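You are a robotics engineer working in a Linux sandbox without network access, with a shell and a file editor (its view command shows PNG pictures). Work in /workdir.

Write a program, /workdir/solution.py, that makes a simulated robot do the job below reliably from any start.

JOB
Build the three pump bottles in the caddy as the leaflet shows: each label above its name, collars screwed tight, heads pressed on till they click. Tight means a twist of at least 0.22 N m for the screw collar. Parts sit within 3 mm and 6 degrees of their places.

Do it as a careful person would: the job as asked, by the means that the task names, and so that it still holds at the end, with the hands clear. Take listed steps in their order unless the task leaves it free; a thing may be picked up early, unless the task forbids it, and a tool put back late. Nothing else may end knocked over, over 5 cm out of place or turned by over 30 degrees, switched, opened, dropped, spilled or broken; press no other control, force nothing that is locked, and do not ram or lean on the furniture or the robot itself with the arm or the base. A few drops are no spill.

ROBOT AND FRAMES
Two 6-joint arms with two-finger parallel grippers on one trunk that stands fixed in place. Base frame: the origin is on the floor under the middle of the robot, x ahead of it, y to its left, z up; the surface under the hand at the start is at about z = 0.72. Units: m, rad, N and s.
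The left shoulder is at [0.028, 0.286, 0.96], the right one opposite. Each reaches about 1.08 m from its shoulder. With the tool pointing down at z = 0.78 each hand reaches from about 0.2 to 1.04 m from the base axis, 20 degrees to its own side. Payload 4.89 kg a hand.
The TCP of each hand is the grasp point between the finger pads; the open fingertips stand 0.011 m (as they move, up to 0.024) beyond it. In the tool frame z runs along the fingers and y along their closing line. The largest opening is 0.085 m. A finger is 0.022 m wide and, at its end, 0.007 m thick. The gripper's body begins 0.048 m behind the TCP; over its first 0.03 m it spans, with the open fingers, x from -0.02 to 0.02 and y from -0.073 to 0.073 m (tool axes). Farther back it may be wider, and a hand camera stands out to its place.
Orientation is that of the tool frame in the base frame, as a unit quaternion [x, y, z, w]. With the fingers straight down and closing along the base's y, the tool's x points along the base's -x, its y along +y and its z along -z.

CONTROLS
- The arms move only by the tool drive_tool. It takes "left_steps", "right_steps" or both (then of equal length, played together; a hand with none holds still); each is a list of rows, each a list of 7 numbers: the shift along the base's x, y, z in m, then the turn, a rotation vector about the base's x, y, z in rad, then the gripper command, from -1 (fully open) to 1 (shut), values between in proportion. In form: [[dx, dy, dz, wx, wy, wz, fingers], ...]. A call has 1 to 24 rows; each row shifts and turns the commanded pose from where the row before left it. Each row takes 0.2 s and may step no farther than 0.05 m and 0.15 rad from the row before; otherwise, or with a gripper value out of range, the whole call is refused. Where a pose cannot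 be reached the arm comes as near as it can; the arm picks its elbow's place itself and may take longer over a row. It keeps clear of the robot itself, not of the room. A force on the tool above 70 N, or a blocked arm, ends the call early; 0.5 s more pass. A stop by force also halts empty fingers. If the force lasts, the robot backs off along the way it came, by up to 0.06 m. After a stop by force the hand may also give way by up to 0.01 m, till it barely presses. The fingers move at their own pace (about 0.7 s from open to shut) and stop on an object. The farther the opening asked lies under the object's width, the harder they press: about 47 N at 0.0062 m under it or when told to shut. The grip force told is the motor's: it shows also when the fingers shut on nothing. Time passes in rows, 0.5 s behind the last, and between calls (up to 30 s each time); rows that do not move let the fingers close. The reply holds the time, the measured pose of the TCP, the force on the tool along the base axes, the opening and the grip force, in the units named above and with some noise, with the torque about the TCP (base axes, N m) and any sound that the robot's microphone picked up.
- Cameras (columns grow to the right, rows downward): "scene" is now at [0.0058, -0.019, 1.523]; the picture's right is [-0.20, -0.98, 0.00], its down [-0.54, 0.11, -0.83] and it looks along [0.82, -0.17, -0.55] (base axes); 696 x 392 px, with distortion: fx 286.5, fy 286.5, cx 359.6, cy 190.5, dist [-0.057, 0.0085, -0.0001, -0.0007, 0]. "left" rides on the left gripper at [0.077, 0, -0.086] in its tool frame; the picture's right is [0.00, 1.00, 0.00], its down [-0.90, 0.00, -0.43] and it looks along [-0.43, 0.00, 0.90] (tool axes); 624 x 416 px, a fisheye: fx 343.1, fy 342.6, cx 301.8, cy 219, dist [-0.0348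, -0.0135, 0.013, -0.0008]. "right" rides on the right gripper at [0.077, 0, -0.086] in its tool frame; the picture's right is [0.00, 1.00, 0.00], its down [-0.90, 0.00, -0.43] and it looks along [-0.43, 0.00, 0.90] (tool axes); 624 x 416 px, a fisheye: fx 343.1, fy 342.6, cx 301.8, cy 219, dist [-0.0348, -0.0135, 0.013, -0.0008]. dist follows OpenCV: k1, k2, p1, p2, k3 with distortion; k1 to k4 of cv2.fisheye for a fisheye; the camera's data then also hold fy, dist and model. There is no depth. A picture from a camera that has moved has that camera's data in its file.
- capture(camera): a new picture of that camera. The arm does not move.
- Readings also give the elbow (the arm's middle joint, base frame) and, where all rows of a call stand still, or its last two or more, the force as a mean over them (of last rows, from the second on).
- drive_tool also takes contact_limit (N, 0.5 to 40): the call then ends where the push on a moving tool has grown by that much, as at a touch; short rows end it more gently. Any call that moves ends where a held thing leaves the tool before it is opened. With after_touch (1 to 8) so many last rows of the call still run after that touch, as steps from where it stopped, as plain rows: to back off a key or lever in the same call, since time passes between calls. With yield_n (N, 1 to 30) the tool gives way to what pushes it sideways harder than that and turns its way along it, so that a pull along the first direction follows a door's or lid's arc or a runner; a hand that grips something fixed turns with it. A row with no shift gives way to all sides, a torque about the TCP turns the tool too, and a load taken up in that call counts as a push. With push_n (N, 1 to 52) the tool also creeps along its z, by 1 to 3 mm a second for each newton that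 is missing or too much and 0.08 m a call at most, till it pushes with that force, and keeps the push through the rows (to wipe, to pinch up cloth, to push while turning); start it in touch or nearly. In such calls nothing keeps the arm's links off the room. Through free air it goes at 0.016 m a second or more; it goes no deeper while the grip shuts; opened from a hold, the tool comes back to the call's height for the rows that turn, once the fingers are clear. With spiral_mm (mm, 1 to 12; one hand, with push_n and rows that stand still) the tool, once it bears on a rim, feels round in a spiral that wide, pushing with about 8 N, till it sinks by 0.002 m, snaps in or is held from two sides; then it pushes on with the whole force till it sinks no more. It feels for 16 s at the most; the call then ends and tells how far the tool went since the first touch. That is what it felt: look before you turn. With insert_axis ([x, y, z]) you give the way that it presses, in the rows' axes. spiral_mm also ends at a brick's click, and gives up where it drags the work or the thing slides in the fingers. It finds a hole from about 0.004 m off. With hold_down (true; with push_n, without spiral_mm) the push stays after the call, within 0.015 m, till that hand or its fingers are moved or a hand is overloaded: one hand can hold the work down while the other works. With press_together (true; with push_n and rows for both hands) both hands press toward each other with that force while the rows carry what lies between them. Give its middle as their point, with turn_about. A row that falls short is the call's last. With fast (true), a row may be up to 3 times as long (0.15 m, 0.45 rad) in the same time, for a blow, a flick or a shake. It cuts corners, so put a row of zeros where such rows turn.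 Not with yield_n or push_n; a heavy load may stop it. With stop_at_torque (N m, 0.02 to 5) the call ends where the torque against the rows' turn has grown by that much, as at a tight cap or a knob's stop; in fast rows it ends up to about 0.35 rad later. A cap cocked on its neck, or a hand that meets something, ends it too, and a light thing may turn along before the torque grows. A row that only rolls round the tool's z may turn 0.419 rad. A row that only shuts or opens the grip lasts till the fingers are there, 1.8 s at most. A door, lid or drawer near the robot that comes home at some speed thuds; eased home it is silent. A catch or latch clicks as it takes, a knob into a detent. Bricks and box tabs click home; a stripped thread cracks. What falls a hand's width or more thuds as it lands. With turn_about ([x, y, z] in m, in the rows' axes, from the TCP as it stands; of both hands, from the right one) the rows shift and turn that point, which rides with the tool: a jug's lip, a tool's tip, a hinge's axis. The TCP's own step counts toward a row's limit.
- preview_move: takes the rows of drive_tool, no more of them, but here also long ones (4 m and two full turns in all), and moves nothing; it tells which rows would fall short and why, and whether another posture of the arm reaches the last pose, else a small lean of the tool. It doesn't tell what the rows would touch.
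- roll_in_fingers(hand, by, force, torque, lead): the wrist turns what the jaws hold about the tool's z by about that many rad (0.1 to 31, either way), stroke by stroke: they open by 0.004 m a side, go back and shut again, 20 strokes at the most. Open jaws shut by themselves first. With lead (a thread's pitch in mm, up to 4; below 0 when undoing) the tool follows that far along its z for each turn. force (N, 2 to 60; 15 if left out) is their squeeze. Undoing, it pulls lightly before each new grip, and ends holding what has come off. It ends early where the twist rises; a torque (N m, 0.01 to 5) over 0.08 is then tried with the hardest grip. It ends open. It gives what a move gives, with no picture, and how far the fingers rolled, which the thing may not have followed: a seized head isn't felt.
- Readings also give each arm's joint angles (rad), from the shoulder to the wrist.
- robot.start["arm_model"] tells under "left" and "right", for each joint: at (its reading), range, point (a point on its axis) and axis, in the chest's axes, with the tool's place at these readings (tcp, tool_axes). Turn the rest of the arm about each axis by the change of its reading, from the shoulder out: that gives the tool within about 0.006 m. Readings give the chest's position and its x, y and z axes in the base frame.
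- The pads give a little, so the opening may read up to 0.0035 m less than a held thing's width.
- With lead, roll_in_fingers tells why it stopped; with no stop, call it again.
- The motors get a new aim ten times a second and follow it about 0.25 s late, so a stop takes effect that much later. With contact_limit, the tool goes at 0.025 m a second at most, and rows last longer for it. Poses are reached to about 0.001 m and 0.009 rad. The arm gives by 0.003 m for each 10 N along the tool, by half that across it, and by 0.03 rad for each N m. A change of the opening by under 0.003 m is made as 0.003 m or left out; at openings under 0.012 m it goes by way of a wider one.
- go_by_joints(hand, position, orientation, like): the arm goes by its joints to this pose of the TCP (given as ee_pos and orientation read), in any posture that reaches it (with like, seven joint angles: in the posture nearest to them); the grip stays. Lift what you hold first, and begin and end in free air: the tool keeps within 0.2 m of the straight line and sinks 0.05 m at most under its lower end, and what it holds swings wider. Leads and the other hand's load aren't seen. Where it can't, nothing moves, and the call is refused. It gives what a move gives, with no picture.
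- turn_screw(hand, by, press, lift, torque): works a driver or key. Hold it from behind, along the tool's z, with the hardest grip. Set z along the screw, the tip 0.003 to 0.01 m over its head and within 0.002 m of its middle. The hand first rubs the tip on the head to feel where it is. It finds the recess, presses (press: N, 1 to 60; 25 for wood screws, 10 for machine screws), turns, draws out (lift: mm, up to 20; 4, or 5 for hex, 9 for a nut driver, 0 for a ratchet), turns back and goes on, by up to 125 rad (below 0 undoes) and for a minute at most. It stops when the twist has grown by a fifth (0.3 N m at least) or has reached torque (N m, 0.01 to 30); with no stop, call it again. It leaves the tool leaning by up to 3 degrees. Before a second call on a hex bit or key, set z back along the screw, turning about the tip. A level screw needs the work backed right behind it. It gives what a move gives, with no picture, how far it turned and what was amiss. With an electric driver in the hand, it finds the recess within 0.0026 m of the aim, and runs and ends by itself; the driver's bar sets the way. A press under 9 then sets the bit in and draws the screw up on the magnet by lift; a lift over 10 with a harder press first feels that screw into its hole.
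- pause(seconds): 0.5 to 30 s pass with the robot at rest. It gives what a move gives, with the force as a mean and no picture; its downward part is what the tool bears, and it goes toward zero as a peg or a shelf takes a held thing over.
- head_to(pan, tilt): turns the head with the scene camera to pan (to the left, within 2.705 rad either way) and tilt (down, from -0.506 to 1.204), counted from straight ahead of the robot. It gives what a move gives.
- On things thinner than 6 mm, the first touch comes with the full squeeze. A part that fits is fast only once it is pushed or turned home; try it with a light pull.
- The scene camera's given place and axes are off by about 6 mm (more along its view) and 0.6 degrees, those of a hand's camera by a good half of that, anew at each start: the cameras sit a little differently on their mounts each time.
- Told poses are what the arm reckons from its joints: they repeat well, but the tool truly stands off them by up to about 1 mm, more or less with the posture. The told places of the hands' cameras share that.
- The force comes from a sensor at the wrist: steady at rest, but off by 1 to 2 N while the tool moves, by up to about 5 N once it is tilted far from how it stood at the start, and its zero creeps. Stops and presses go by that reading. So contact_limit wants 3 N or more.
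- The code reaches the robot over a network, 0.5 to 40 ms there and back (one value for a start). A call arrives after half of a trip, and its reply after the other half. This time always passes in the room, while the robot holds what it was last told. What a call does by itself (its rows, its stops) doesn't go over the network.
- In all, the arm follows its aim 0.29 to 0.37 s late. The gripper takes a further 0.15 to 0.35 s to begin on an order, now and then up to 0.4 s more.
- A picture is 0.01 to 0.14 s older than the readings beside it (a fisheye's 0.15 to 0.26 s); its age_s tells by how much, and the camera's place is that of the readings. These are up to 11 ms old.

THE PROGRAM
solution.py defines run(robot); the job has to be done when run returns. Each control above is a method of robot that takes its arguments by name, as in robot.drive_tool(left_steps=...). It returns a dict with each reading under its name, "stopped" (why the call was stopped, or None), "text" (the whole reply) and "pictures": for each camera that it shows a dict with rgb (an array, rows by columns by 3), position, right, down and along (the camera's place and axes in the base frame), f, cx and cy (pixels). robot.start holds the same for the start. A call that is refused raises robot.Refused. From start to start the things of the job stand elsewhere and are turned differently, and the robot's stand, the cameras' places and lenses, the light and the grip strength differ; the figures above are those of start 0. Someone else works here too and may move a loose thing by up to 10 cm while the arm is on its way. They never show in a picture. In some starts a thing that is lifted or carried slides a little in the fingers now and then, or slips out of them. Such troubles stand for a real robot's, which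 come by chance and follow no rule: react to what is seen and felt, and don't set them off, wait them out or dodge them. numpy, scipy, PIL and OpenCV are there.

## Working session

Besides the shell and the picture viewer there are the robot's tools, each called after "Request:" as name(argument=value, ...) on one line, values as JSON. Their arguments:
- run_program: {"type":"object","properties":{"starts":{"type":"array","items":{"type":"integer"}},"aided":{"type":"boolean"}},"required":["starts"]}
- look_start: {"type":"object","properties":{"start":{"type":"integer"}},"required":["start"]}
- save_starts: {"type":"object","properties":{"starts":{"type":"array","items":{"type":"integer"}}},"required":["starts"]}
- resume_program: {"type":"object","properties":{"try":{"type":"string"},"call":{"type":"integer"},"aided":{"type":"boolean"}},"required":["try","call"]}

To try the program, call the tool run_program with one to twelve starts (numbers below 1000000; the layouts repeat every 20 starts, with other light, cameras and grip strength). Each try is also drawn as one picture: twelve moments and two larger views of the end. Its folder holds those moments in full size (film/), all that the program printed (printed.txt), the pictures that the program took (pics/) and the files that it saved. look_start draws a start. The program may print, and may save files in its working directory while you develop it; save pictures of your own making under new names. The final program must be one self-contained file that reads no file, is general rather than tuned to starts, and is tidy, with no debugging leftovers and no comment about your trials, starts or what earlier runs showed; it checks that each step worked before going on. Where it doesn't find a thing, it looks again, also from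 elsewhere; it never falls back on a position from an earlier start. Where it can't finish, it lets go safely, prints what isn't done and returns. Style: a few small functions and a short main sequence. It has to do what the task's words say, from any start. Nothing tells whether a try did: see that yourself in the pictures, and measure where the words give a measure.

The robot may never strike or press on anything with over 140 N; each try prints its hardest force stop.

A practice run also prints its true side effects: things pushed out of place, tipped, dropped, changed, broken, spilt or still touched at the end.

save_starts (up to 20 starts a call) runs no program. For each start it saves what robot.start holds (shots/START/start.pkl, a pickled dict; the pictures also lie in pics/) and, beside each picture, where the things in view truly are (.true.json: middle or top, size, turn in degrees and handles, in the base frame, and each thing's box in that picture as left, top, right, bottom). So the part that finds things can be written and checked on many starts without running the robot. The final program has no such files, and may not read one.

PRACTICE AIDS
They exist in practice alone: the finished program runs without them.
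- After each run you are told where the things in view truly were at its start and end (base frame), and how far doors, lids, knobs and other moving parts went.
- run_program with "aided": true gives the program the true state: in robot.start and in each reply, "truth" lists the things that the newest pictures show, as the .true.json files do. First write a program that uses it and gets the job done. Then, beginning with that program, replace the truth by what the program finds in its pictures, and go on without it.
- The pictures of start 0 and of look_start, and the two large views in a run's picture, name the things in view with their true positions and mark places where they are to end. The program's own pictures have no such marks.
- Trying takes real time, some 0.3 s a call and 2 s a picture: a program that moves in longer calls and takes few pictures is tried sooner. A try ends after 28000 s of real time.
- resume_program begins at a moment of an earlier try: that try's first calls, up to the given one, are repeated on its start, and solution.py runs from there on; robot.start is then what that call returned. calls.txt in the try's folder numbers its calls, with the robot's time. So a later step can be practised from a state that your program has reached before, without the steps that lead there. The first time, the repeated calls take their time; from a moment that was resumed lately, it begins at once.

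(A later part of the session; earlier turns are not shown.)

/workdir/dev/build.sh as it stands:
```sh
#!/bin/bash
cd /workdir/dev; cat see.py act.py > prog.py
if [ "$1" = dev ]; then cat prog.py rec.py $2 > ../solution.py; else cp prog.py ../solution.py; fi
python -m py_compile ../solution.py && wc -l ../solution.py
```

View /workdir/runs/039_start114/film.png

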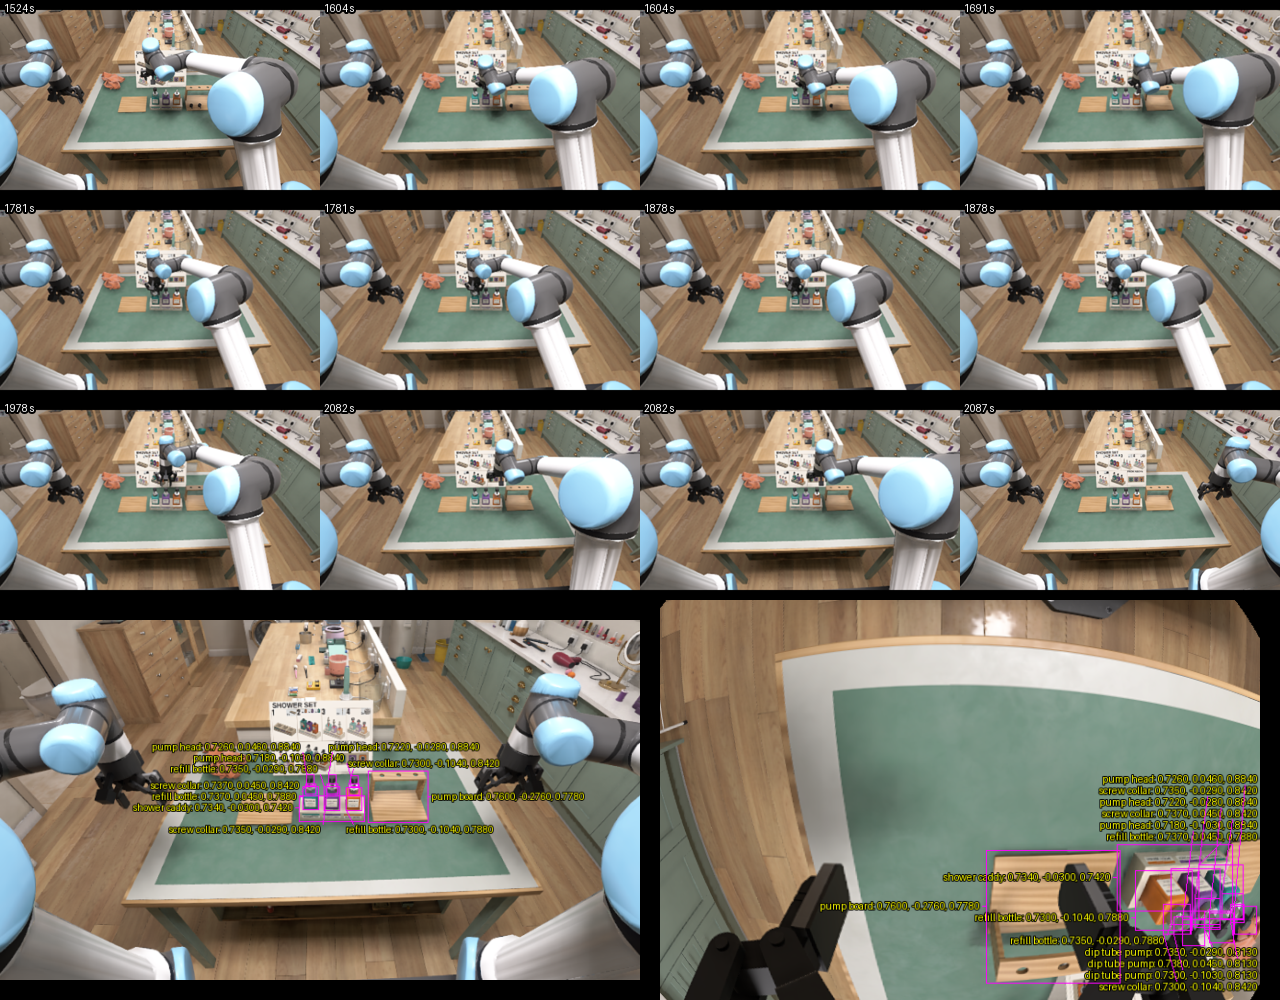

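```bash
cd /workdir; sed -n 1,330p dev/see.py
```

```text
"""Build the three pump bottles in their caddy: bottles, pumps, collars, heads.

Things are found by fitting the outlines of their known shapes to the pictures of the hand cameras.
Poses are 4 x 4 matrices in the base frame. A hand's pose is unturned when its fingers point down.
"""
from copy import copy
from dataclasses import dataclass, replace
from functools import cache, cached_property
from itertools import pairwise, permutations, product

import cv2
import numpy as np
from numpy.linalg import inv, norm
from scipy.optimize import least_squares
from scipy.spatial.transform import Rotation

MM = 0.001
UP = np.array([0, 0, 1])
TABLE = 0.72
FAIR = 0.45     # the quality from which on a new find is believed
FAINT = 0.33    # ... and a fit to a thing that is expected there
TRIES = 8       # for each step


class Trouble(Exception):
    """A step did not go as it should."""


# ---------------------------------------------------------------- poses

def pose(shift=(0, 0, 0), turn=(0, 0, 0)):
    T = np.eye(4)
    T[:3, :3], T[:3, 3] = Rotation.from_rotvec(turn).as_matrix(), shift
    return T


def up(height):
    return pose((0, 0, height))


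def spin(angle):
    return pose(turn=(0, 0, angle))


def lean(angle):
    return pose(turn=(0, -angle, 0))


def turn_of(T):
    return Rotation.from_matrix(T[:3, :3]).as_rotvec()


def yaw_of(T):
    return np.arctan2(T[1, 0] - T[0, 1], T[0, 0] + T[1, 1])


def tilt_of(T):
    return np.arccos(np.clip(T[2, 2], -1, 1))


def lean_of(T):
    return np.arctan2(T[2, 0], T[2, 2])


def heading_of(T):
    """The direction in which the top of a tilted thing points, or the turn of one that stands on an end."""
    return np.arctan2(*T[1::-1, 2 if abs(T[2, 2]) < 0.98 else 0])


def upright(T, height=None):
    return pose((*T[:2, 3], T[2, 3] if height is None else height), (0, 0, yaw_of(T)))


def apply(T, points):
    return points @ T[:3, :3].T + T[:3, 3]


def unit(v):
    return v / (norm(v, axis=-1, keepdims=True) + 1e-12)


def grid(*axes):
    """All combinations of the values (mm), as points (m)."""
    return np.stack(np.meshgrid(*axes, indexing='ij'), -1).reshape(-1, 3) * MM


def span(reach, step):
    return np.arange(-(reach // step), reach // step + 1) * step


def shifts_within(reach, rise=0, rise_step=1):
    return grid(span(reach, 1), span(reach, 1), span(rise, rise_step))


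# ---------------------------------------------------------------- shapes

class Block:
    """A prism with round corners, given in mm. One without height is only a drawn line."""

    def __init__(self, half_x, half_y, corner, foot, top, fillet=0, at=(0, 0, 0), leaning=0):
        self.core = np.array([half_x - corner, half_y - corner]) * MM
        self.corner, self.foot, self.top, self.fillet = np.array([corner, foot, top, fillet]) * MM
        self.frame = pose(np.array(at) * MM) @ lean(leaning)
        angles = np.linspace(0, 2 * np.pi, 721) + 1e-3
        rim = self.farthest(np.c_[np.cos(angles), np.sin(angles)])
        run = np.r_[0, np.cumsum(norm(np.diff(rim, axis=0), axis=1))]
        stops = np.linspace(0, run[-1], int(min(run[-1] / (2 * MM), 60 + run[-1] / (12 * MM))), endpoint=False)
        self.rim = np.c_[np.interp(stops, run, rim[:, 0]), np.interp(stops, run, rim[:, 1])]

    def farthest(self, normals):
        return np.sign(normals) * self.core + self.corner * normals

    def shell(self):
        heights = np.linspace(self.foot, self.top, 2 + min(int((self.top - self.foot) / (7 * MM)), 10))
        layers = [(1, z) for z in heights] + [(scale, self.foot) for scale in (0.2, 0.6)]
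        return apply(self.frame, np.array([[*(scale * xy), z] for scale, z in layers for xy in self.rim[::2]]))

    def distance(self, points):
        def past(a, b):
            return np.hypot(np.maximum(a, 0), np.maximum(b, 0)) + np.minimum(np.maximum(a, b), 0)

        x, y, z = np.moveaxis((points - self.frame[:3, 3]) @ self.frame[:3, :3], -1, 0)
        side = past(np.abs(x) - self.core[0], np.abs(y) - self.core[1]) - self.corner
        end = np.abs(z - (self.foot + self.top) / 2) - (self.top - self.foot) / 2
        return past(side + self.fillet, end + self.fillet) - self.fillet

    def edges(self, eye):
        """Points and directions along the two rims and the two side contours, as seen from the eye."""
        eye = apply(inv(self.frame), eye)
        out = np.pad(unit(np.sign(self.rim) * np.maximum(np.abs(self.rim) - self.core + 1e-5, 0)), ((0, 0), (0, 1)))
        along = np.cross(UP, out)
        points, directions = [], []
        for z, end in {self.foot: -UP, self.top: UP}.items():
            rim = np.c_[self.rim, np.full(len(out), z)]
            grazing = unit(np.cross(along, eye - rim))
            grazing *= np.sign((grazing * (out + end)).sum(1))[:, None]
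            keep = ((grazing @ end > 0) & ((grazing * out).sum(1) > 0)) | (self.fillet == 0)
            points.append((rim + self.fillet * (grazing - out - end))[keep])
            directions.append(along[keep])
        step = max(2 * MM, (self.top - self.foot) / 16)
        heights = np.arange(self.foot + self.fillet + MM, self.top - self.fillet, step)
        for side in (-1, 1):
            xy = np.zeros(2)
            for _ in range(3):
                xy = self.farthest(unit(eye[:2] - xy)[::-1] * [-side, side])
            points.append(np.c_[np.tile(xy, (len(heights), 1)), heights])
            directions.append(np.tile(UP, (len(heights), 1)))
        return apply(self.frame, np.vstack(points)), np.vstack(directions) @ self.frame[:3, :3].T


def rod(radius, foot, top, **more):
    return Block(radius, radius, radius, foot, top, **more)


def ring(radius, z, count):
    angles = np.pi / 4 + np.arange(count) * 2 * np.pi / count
    return np.c_[radius * np.cos(angles), radius * np.sin(angles), np.full(count, z)] * MM


@dataclass(eq=False)
class Kind:
    """A kind of thing. Its frame stands under its foot; labels and spouts face along -x."""
    name: str
    blocks: list
    colour: str = ''
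    spots: np.ndarray = None    # points that show its colour
    rests: tuple = ()           # ways to rest: its tilt, its roll, and the step between the headings to try
    round: bool = False         # whether it may stand at any turn about its axis
    width: float = 0.0          # between the fingers
    holds: tuple = ()           # heights on its axis (mm) at which to pinch it; all but the first when it lies
    leaning: float = 0.0        # the hand's best lean on it
    entry: float = 0.0          # height of its foot over the table where it begins to enter its place
    landing: float = 0.0        # ... where it comes to rest there
    seat: float = 0.0           # ... when it is home

    @cached_property
    def shell(self):
        return np.vstack([block.shell() for block in self.blocks])

    @cached_property
    def box(self):
        return (self.shell.max(0) + self.shell.min(0)) / 2, np.ptp(self.shell, axis=0) / 2


@dataclass(eq=False)
class Thing:
    kind: Kind
    pose: np.ndarray
    quality: float = 0.0        # how well it fits the picture, up to 1

    @property
    def middle(self):
        main = self.kind.blocks[0]
        return (self.pose @ main.frame @ up((main.foot + main.top) / 2))[:3, 3]

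    @property
    def lies(self):
        return tilt_of(self.pose) > 0.6

    @property
    def spots(self):
        """The upper ones of the points that show its colour."""
        spots = apply(self.pose, self.kind.spots)
        return spots[spots[:, 2] > np.median(spots[:, 2]) - 5 * MM]

    @cached_property
    def shell(self):
        return apply(self.pose, self.kind.shell)

    def moved(self, shift=(0, 0, 0), turn=(0, 0, 0)):
        """The thing, shifted and turned about its middle."""
        return Thing(self.kind, pose(self.middle + shift, turn) @ pose(-self.middle) @ self.pose, self.quality)

    def swivelled(self, reach, step, axis=UP):
        return [self.moved(turn=angle * axis) for angle in span(reach, step)]

    def touches(self, points, margin):
        """Which of the points come nearer to the thing than the margin."""
        local, (centre, half) = apply(inv(self.pose), points), self.kind.box
        near = (np.abs(local - centre) < half + margin).all(-1)
        if near.any():
            local, solids = local[near], [block for block in self.kind.blocks if block.top > block.foot]
            near[near] = np.min([block.distance(local) for block in solids], axis=0) < margin
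        return near


def fits_between(points, things, margin):
    """Whether the points keep this far from all the things."""
    return not any(thing.touches(points, margin).any() for thing in things)


def joined(things):
    """Several things as one, in the frame of the first."""
    blocks = []
    for thing in things:
        for block in map(copy, thing.kind.blocks):
            block.frame = inv(things[0].pose) @ thing.pose @ block.frame
            blocks.append(block)
    return Thing(replace(things[0].kind, blocks=blocks), things[0].pose)


def gripper(opening):
    half, tip = opening / 2 / MM, 13 * (opening / 0.085) ** 2 - 24
    blocks = [Block(20, 42, 0, 48, 78), rod(45, 78, 240)]
    for side in (-1, 1):
        blocks += [Block(11, 4, 0, tip, tip + 38, at=(0, side * (half + 4), 0)),
                   Block(8, 6, 0, tip + 14, tip + 55, at=(0, side * (half + 8), 0)),
                   Block(20, 19, 0, tip + 47, 60, at=(0, side * (0.55 * half + 30), 0))]
    return Kind('hand', blocks)


QUARTER = np.pi / 2
ANY = 7    # a step that leaves only one heading to try
POCKETS = (74, 0, -74)
LABEL = grid([-25], [-14, 0, 14], [48, 56, 72, 80])
BARE_WALL = grid([-25], [-14, 0, 14], [38, 90])
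CAMERA = Block(11, 25, 0, 0, 35, at=(-77, 0, 86), leaning=0.445)
ARM = Kind('parked arm', [rod(110, -20, 400)])
BACKDROP = Kind('room for the leaflet', [Block(40, 235, 0, 0, 300, at=(241, 25, -18), leaning=-0.47)])
CADDY = Kind(
    'caddy', [Block(42, 116, 0, 0, 45), *(Block(26.2, 26.2, 0, 45, 45, at=(0, y, 0)) for y in POCKETS)],
    colour='pale', spots=grid([-34, 34], span(108, 36), [45]))
RACK = Kind(
    'pump board', [Block(80, 100, 0, 0, 9, at=(-45, 0, 0)), Block(25, 97, 0, 110, 117),
                   *(Block(25, 3.8, 0, 9, 110, at=(0, y, 0)) for y in (-93.2, 93.2)),
                   *(rod(8.7, 117, 117, at=(0, y, 0)) for y in (-62, 0, 62))],
    colour='wood', spots=grid([-19, 19], span(90, 30), [117]))
BOTTLE = Kind(
    'bottle', [Block(25, 25, 6, 0, 97.3, fillet=5), rod(13.1, 97, 113, fillet=1), rod(12.2, 113, 113),
               rod(8.8, 113, 113), Block(20.3, 19.3, 0, 25, 25, at=(0, 0, 64), leaning=QUARTER)],
    spots=ring(24, 95, 4), rests=((0, 0, 0.2), (QUARTER, 0, 0.2)),
    width=0.05, holds=(74, 40), entry=0.045, landing=0.012, seat=0.012)
BOTTLES = [replace(BOTTLE, name=colour + ' bottle', colour=colour) for colour in ('teal', 'purple', 'orange')]
PUMP = Kind(
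    'pump', [rod(13, 102, 104.2), rod(2.6, 0, 63), rod(8.2, 73, 102), rod(7, 104, 120.7), rod(5.4, 120, 132.5),
             rod(4, 132, 140)],
    colour='pale', spots=np.vstack([ring(9, 104, 8), ring(3, 120, 4), grid([0], [0], [90, 135])]),
    rests=((0, 0, ANY), (1.47, 0, 0.09)),
    round=True, width=0.014, holds=(118, 121, 87, 40), entry=0.125, landing=0.023, seat=0.023)
COLLAR = Kind(
    'collar', [rod(17, 0, 18), rod(7.5, 18, 18), rod(14, 0, 0)],
    colour='pale', spots=np.vstack([ring(12.5, 18, 8), ring(15.3, 1.5, 8)]),
    rests=((0, 0, ANY), (0.43, 0, 0.785), (np.pi, 0, ANY), (QUARTER, 0, 0.25)),
    round=True, width=0.0345, holds=(9, 14), entry=0.163, landing=0.1205, seat=0.113)
HEAD = Kind(
    'head', [rod(12, 0, 16.7), rod(10.6, 16, 18.7), rod(3.5, 10, 29.7, fillet=0.01, at=(0, 0, 14.8), leaning=QUARTER),
             rod(3.4, 0, 6, at=(-29.7, 0, 14.8), leaning=2.22), rod(4.5, 0, 0)],
    colour='black', spots=np.vstack([ring(7, 9, 4), grid([-17, -23, -28], [0], [13])]),
    rests=((0, 0, 0.25), (np.pi, 0, 0.25), (QUARTER, 1.32, 0.25), (QUARTER, -1.32, 0.25)),
    width=0.024, holds=(9, -4), leaning=0.4, entry=0.163, landing=0.162, seat=0.1548)
COLOURS = {  # ranges of hue, saturation and value
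    'teal': ((145, 200), (0.33, 1), (0.12, 1)), 'purple': ((250, 325), (0.22, 1), (0.12, 1)),
    'orange': ((10, 40), (0.6, 1), (0.2, 1)), 'wood': ((18, 46), (0.28, 0.62), (0.3, 1)),
    'pale': ((0, 360), (0, 0.33), (0.25, 1)), 'black': ((0, 360), (0, 0.5), (0, 0.42))}


# ---------------------------------------------------------------- seeing

class View:
    """A picture from a hand's fisheye camera. Pixels and directions in it are complex numbers."""

    def __init__(self, picture, hand, mount):
        self.lens, self.hand, self.mount = picture, hand, mount
        self.told = pose(picture['position'], turn_of(np.c_[picture['right'], picture['down'], picture['along']]))
        self.rgb = cv2.GaussianBlur(picture['rgb'].astype(np.float32), (0, 0), 0.7)
        self.hsv, self.whiteness = cv2.cvtColor(self.rgb / 255, cv2.COLOR_RGB2HSV), self.rgb.min(2)
        green = self.rgb[..., 1] - self.rgb[..., ::2].max(2) > 0.04 * self.rgb[..., 1] + 1
        self.painted = {colour: (cv2.inRange(self.hsv, *np.transpose(ranges)) > 0) & (~green | (colour == 'teal'))
                        for colour, ranges in COLOURS.items()}
        slope = (cv2.Sobel(self.rgb, -1, 1, 0) + 1j * cv2.Sobel(self.rgb, -1, 0, 1)) / 8
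        self.grain = (slope ** 2).sum(2) / ((np.abs(slope) ** 2).sum(2) + (1.5 + 0.03 * self.rgb.mean(2)) ** 2)

    @property
    def eye(self):
        return (self.told @ self.mount)[:3, 3]

    def project(self, points):
        x, y, z = np.moveaxis(apply(inv(self.told @ self.mount), points), -1, 0)
        r = np.hypot(x, y) + 1e-12
        angle = np.minimum(np.arctan2(r, z), 1.4)
        scale = angle * np.polyval([*self.lens['dist'][::-1], 1], angle ** 2) / r
        return self.lens['cx'] + self.lens['f'] * scale * x + 1j * (self.lens['cy'] + self.lens['fy'] * scale * y)

    def read(self, image, points):
        """The image's values where the points show; zero outside the picture."""
        pixels, (rows, columns) = self.project(points), image.shape
        inside = (pixels.real > 4) & (pixels.real < columns - 4) & (pixels.imag > 4) & (pixels.imag < rows - 4)
        pixels = np.round(pixels * inside)
        return image[pixels.imag.astype(int), pixels.real.astype(int)] * inside
```

```bash
cd /workdir; sed -n 331,700p dev/see.py
```

```text
    def visible(self, points, things):
        shown = self.read(np.ones(self.grain.shape, bool), points)
        rays = points[:, None] + (self.eye - points)[:, None] * np.linspace(0.06, 0.95, 48)[:, None] ** 2
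        for thing in (self.hand, *things):
            shown &= ~thing.touches(rays, -0.2 * MM).any(1)
        return shown

    def share(self, mask, points, things):
        """The share of the points that show within the mask."""
        return np.mean(self.read(mask, points) & self.visible(points, things))

    def merit(self, fit, others):
        """A fit's quality, lowered where its colour or its label does not show."""
        share = self.share(self.painted[fit.kind.colour], fit.spots, others)
        return fit.quality * min(1, 0.2 + 1.2 * share) * (0.85 if self.misses_label(fit) else 1)

    def outdone(self, fit, rivals):
        """Whether a better fit explains the same patch of colour."""
        return any(abs(self.project(rival.spots).mean() - self.project(fit.spots).mean()) < 12
                   for rival in rivals if rival.kind.colour == fit.kind.colour and rival.quality > fit.quality)

    def misses_label(self, part):
        """Whether the part is a standing bottle whose front does not show a label, which is whiter than its wall."""
        if part.kind not in BOTTLES or part.lies:
            return False
        white = self.whiteness > 1.32 * np.median(self.read(self.whiteness, apply(part.pose, BARE_WALL)))
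        return apply(inv(part.pose), self.eye)[0] > -0.05 or self.share(white, apply(part.pose, LABEL), [part]) < 0.5

    def outline(self, thing, others):
        """The thing's visible edge points (in its own frame) and their normals in the picture."""
        eye = apply(inv(thing.pose), self.eye)
        points, directions = map(np.vstack, zip(*(block.edges(eye) for block in thing.kind.blocks)))
        shown = self.visible(apply(thing.pose, points), [thing, *others])
        points, directions = points[shown], directions[shown]
        here, further = (self.project(apply(thing.pose, points + step * directions)) for step in (0, 0.1 * MM))
        return points, 1j * (further - here) / (np.abs(further - here) + 1e-9)

    def nearest_edges(self, pixels, normals, reach):
        """The strongest edge across each outline point, and its weight."""
        steps = span(reach + 0.5, 0.25)
        line = pixels[:, None] + normals[:, None] * steps
        profile = np.mean([cv2.remap(self.rgb, np.float32(p.real), np.float32(p.imag), cv2.INTER_CUBIC)
                           for p in (line + side * normals[:, None] for side in (-1j, 0, 1j))], axis=0)
        slope = norm(profile[:, 4:] - profile[:, :-4], axis=2)
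        peaks = (slope[:, 1:-1] >= slope[:, 2:]) & (slope[:, 1:-1] > slope[:, :-2])
        best = np.argmax(peaks * slope[:, 1:-1] / (1 + (steps[3:-3] / reach) ** 2), axis=1)
        a, b, c = (slope[np.arange(len(best)), best + k] for k in range(3))
        offset = steps[3 + best] + 0.25 * np.clip((a - c) / np.minimum(2 * (a - 2 * b + c), -1e-6), -1, 1)
        return pixels + normals * offset, peaks.any(1) * b ** 2 / (b ** 2 + (2 + 0.03 * profile.mean((1, 2))) ** 2)


def best_shift(view, thing, shifts, others=()):
    """The thing, moved by that one of the shifts which lays its outline best along the picture's edges."""
    points, normals = view.outline(thing, others)
    grain = view.read(view.grain, apply(thing.pose, points) + shifts[:, None])
    scores = (grain * normals.conj() ** 2).real.sum(1) / (len(normals) + 5)
    return Thing(thing.kind, pose(shifts[scores.argmax()]) @ thing.pose, scores.max())


def refine(view, thing, others, doubt, expected):
    """Fit the thing's outline to the nearby edges. The doubt (mm, rad) is that about its expected pose."""
    doubt, pivot = np.array(doubt) * ([MM] * 3 + [1] * 3), pose(Thing(thing.kind, expected).spots.mean(0))
    start = inv(pivot) @ thing.pose @ inv(expected) @ pivot
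    x = np.r_[start[:3, 3], turn_of(start)] / doubt

    def placed(x):
        return pivot @ pose(x[:3] * doubt[:3], x[3:] * doubt[3:]) @ inv(pivot) @ expected

    def misses(x):
        return ((view.project(apply(placed(x), points)) - edges) * normals.conj()).real

    for reach in (4, 3, 2, 1.5):
        points, normals = view.outline(Thing(thing.kind, placed(x)), others)
        if len(points) < 12:
            return Thing(thing.kind, thing.pose)
        edges, weights = view.nearest_edges(view.project(apply(placed(x), points)), normals, reach)
        slopes = np.transpose([(misses(x + step) - misses(x)) / 0.01 for step in 0.01 * np.eye(6)])
        for _ in range(4):
            weighted = slopes.T * weights / (1 + (3 * misses(x) / reach) ** 2) * 60 / len(points)
            x = x - np.linalg.solve(weighted @ slopes + np.eye(6), weighted @ misses(x) + x)
    support = weights / (1 + (misses(x) / 0.7) ** 2)
    sides = (normals * np.exp(1j * span(1.6, 0.4))[:, None]).real ** 4     # edges must be found all round
    return Thing(thing.kind, placed(x), min(support.mean(), 1.5 * np.min(sides @ support / (sides.sum(1) + 1))))


def track(view, guesses, others, shifts, doubt):
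    """Fit a thing that stands as in one of the guesses, or is moved from there by one of the shifts."""
    pairs = [(best_shift(view, guess, shifts, others), guess.pose) for guess in guesses]
    pairs.sort(key=lambda pair: -view.merit(pair[0], others))
    fits = [refine(view, shifted, others, doubt, expected) for shifted, expected in pairs[:4]]
    return max(fits, key=lambda fit: view.merit(fit, others))


def resting(kind):
    """For each way in which a loose part may rest: the part at all its headings, with its middle over the origin."""
    rests = []
    for tilt, roll, step in kind.rests:
        thing = Thing(kind, lean(tilt) @ spin(roll))
        floor = TABLE + (15 if kind is PUMP and not thing.lies else 6) * MM
        rests.append(thing.moved((*-thing.middle[:2], floor - thing.shell[:, 2].min())).swivelled(3.2, step))
    return rests


def unsunk(view, part, others):
    """The part, moved toward the eye till it no longer reaches into the table or a board."""
    x, y, z = min(apply(part.pose, part.kind.blocks[0].shell()), key=lambda point: point[2])
    floor = TABLE if fits_between(np.array([[x, y, TABLE + 4 * MM]]), others, 0) else TABLE + 9 * MM
    sight = view.eye - part.middle
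    return part.moved(sight / sight[2] * max(0, floor - z))


def identify(view, point, rests, others, reach):
    """Fit a thing in each way of resting on the line of sight through a point. An upright pose is preferred."""
    sight, fits = point - view.eye, []
    for things in rests:
        middle = things[0].middle
        guesses = [thing.moved(view.eye + sight * (middle - view.eye)[2] / sight[2] - middle) for thing in things]
        sway, odds = {1: (0.01, 1), -1: (0.02, 0.95)}.get(round(things[0].pose[2, 2], 2), (0.1, 0.88))
        fit = track(view, guesses, others, shifts_within(reach), (4, 4, 5, sway, sway, 0.15))
        fit = unsunk(view, fit, others)
        odds *= 1 if fits_between(fit.shell, others, -8 * MM) else 0.5
        fits.append(replace(fit, quality=view.merit(fit, others) * odds))
    return max(fits, key=lambda fit: fit.quality)


def relocate(view, part, others, reach):
    """Fit a loose part anew, within reach (mm) of where it was seen."""
    guesses = part.swivelled(0 if part.kind.round and abs(part.pose[2, 2]) > 0.98 else 0.2, 0.05)
    fit = track(view, guesses, others, shifts_within(reach, reach / 2, 3), (5, 5, 5, 0.1, 0.1, 0.2))
    if tilt_of(fit.pose) < 0.12:
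        fit = refine(view, Thing(part.kind, upright(fit.pose)), others, (3, 3, 3, 0.001, 0.001, 0.1), upright(fit.pose))
    return unsunk(view, fit, others)


def distinct(things, apart):
    """The things from best to worst, without those that stand too near a better one."""
    kept = []
    for thing in sorted(things, key=lambda thing: -thing.quality):
        if all(norm((thing.middle - other.middle)[:2]) > apart for other in kept):
            kept.append(thing)
    return kept


def search(view, rests, others):
    """All fair fits of a kind in the view, trying each of its resting poses wherever its colour shows."""
    painted = view.painted[rests[0][0].kind.colour].copy()
    fingertips = view.project(apply(view.hand.pose, np.array([-0.011, 0, -0.011])))
    painted[int(fingertips.imag):] = False
    places = grid(span(220, 2.5), span(320, 2.5), [0]) + (view.eye + [0.08, 0, 0]) * [1, 1, 0]
    guesses = []
    for thing in sum(rests, []):
        spots = thing.spots
        likely = places[view.read(painted, places[:, None] + spots[[0, -1]]).any(1)]
        likely = likely[view.read(painted, likely[:, None] + spots).mean(1) > 0.7]
        tiles = np.round(likely / max(0.04, np.ptp(spots[:, :2]) / 2))
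        for tile in np.unique(tiles, axis=0):
            near = likely[(tiles == tile).all(1)]
            guesses.append(best_shift(view, thing.moved(near.mean(0)), near - near.mean(0)))
    guesses = distinct([guess for guess in guesses if fits_between(guess.middle[None], others, 0)], 15 * MM)
    guesses = distinct([replace(guess, quality=view.merit(guess, others)) for guess in guesses[:30]], 15 * MM)
    fits = [identify(view, guess.middle, rests, others, 4) for guess in guesses[:6] if guess.quality > 0.1]
    return distinct([fit for fit in fits if fit.quality > FAIR], 20 * MM)


def calibrate(views, caddy):
    """A camera's true seat on its hand, from views of the caddy from several sides, the last one aslant."""
    corners = grid([-42, 42], [-116, 0, 116], [45])
    doubt = np.array([5 * MM] * 3 + [0.01] * 3 + [20 * MM, 20 * MM, 1 * MM, 0.1])

    def placed(x):
        return caddy.pose @ pose(x[6:9], (0, 0, x[9]))

    def misses(x):
        for view in views:
            view.mount = pose(x[:3], x[3:6])
        miss = np.array([view.project(apply(placed(x), corners)) for view in used]) - seen
        return np.r_[miss.real.ravel(), miss.imag.ravel(), 0.3 * x / doubt]

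    x = np.zeros(10)
    for used, reach in ((views[:-1], 24), (views, 0)):
        shifts = grid(span(reach, 1.5), span(reach, 1.5), [0])
        fits = [track(view, [Thing(CADDY, placed(x))], [], shifts, (9, 9, 9, 0.1, 0.1, 0.1)) for view in used]
        seen = np.array([view.project(apply(fit.pose, corners)) for view, fit in zip(used, fits)])
        x = least_squares(misses, x, x_scale=doubt).x
    if np.abs(misses(x)).max() > 1.5 or min(fit.quality for fit in fits) < 0.6:
        raise Trouble('the views of the caddy do not agree')
    return views[0].mount, Thing(CADDY, placed(x))


def bottle_order(view, caddy):
    """The bottles in the order of the colour strips over the names on the caddy's front."""
    def likeness(kind, y):
        strip = apply(caddy.pose, grid([-42], y + span(20, 2), [35]))
        hue, saturation = (view.read(view.hsv[..., channel], strip) for channel in (0, 1))
        return np.mean(saturation * np.cos(np.radians(hue - np.mean(COLOURS[kind.colour][0]))))

    order = max(permutations(BOTTLES), key=lambda order: sum(map(likeness, order, POCKETS)))
    if min(map(likeness, order, POCKETS)) < 0.15:
        raise Trouble("the caddy's name strips cannot be read")
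    return order
```

```bash
cd /workdir; dev/build.sh; cp dev/prog.py dev/prog_040.py; awk 'length > 120' solution.py; python -m pyflakes solution.py 2>&1 | head; grep -n "open(\|pickle\|truth" solution.py
```

```text
1249 ../solution.py
python3.13: No module named pyflakes
```

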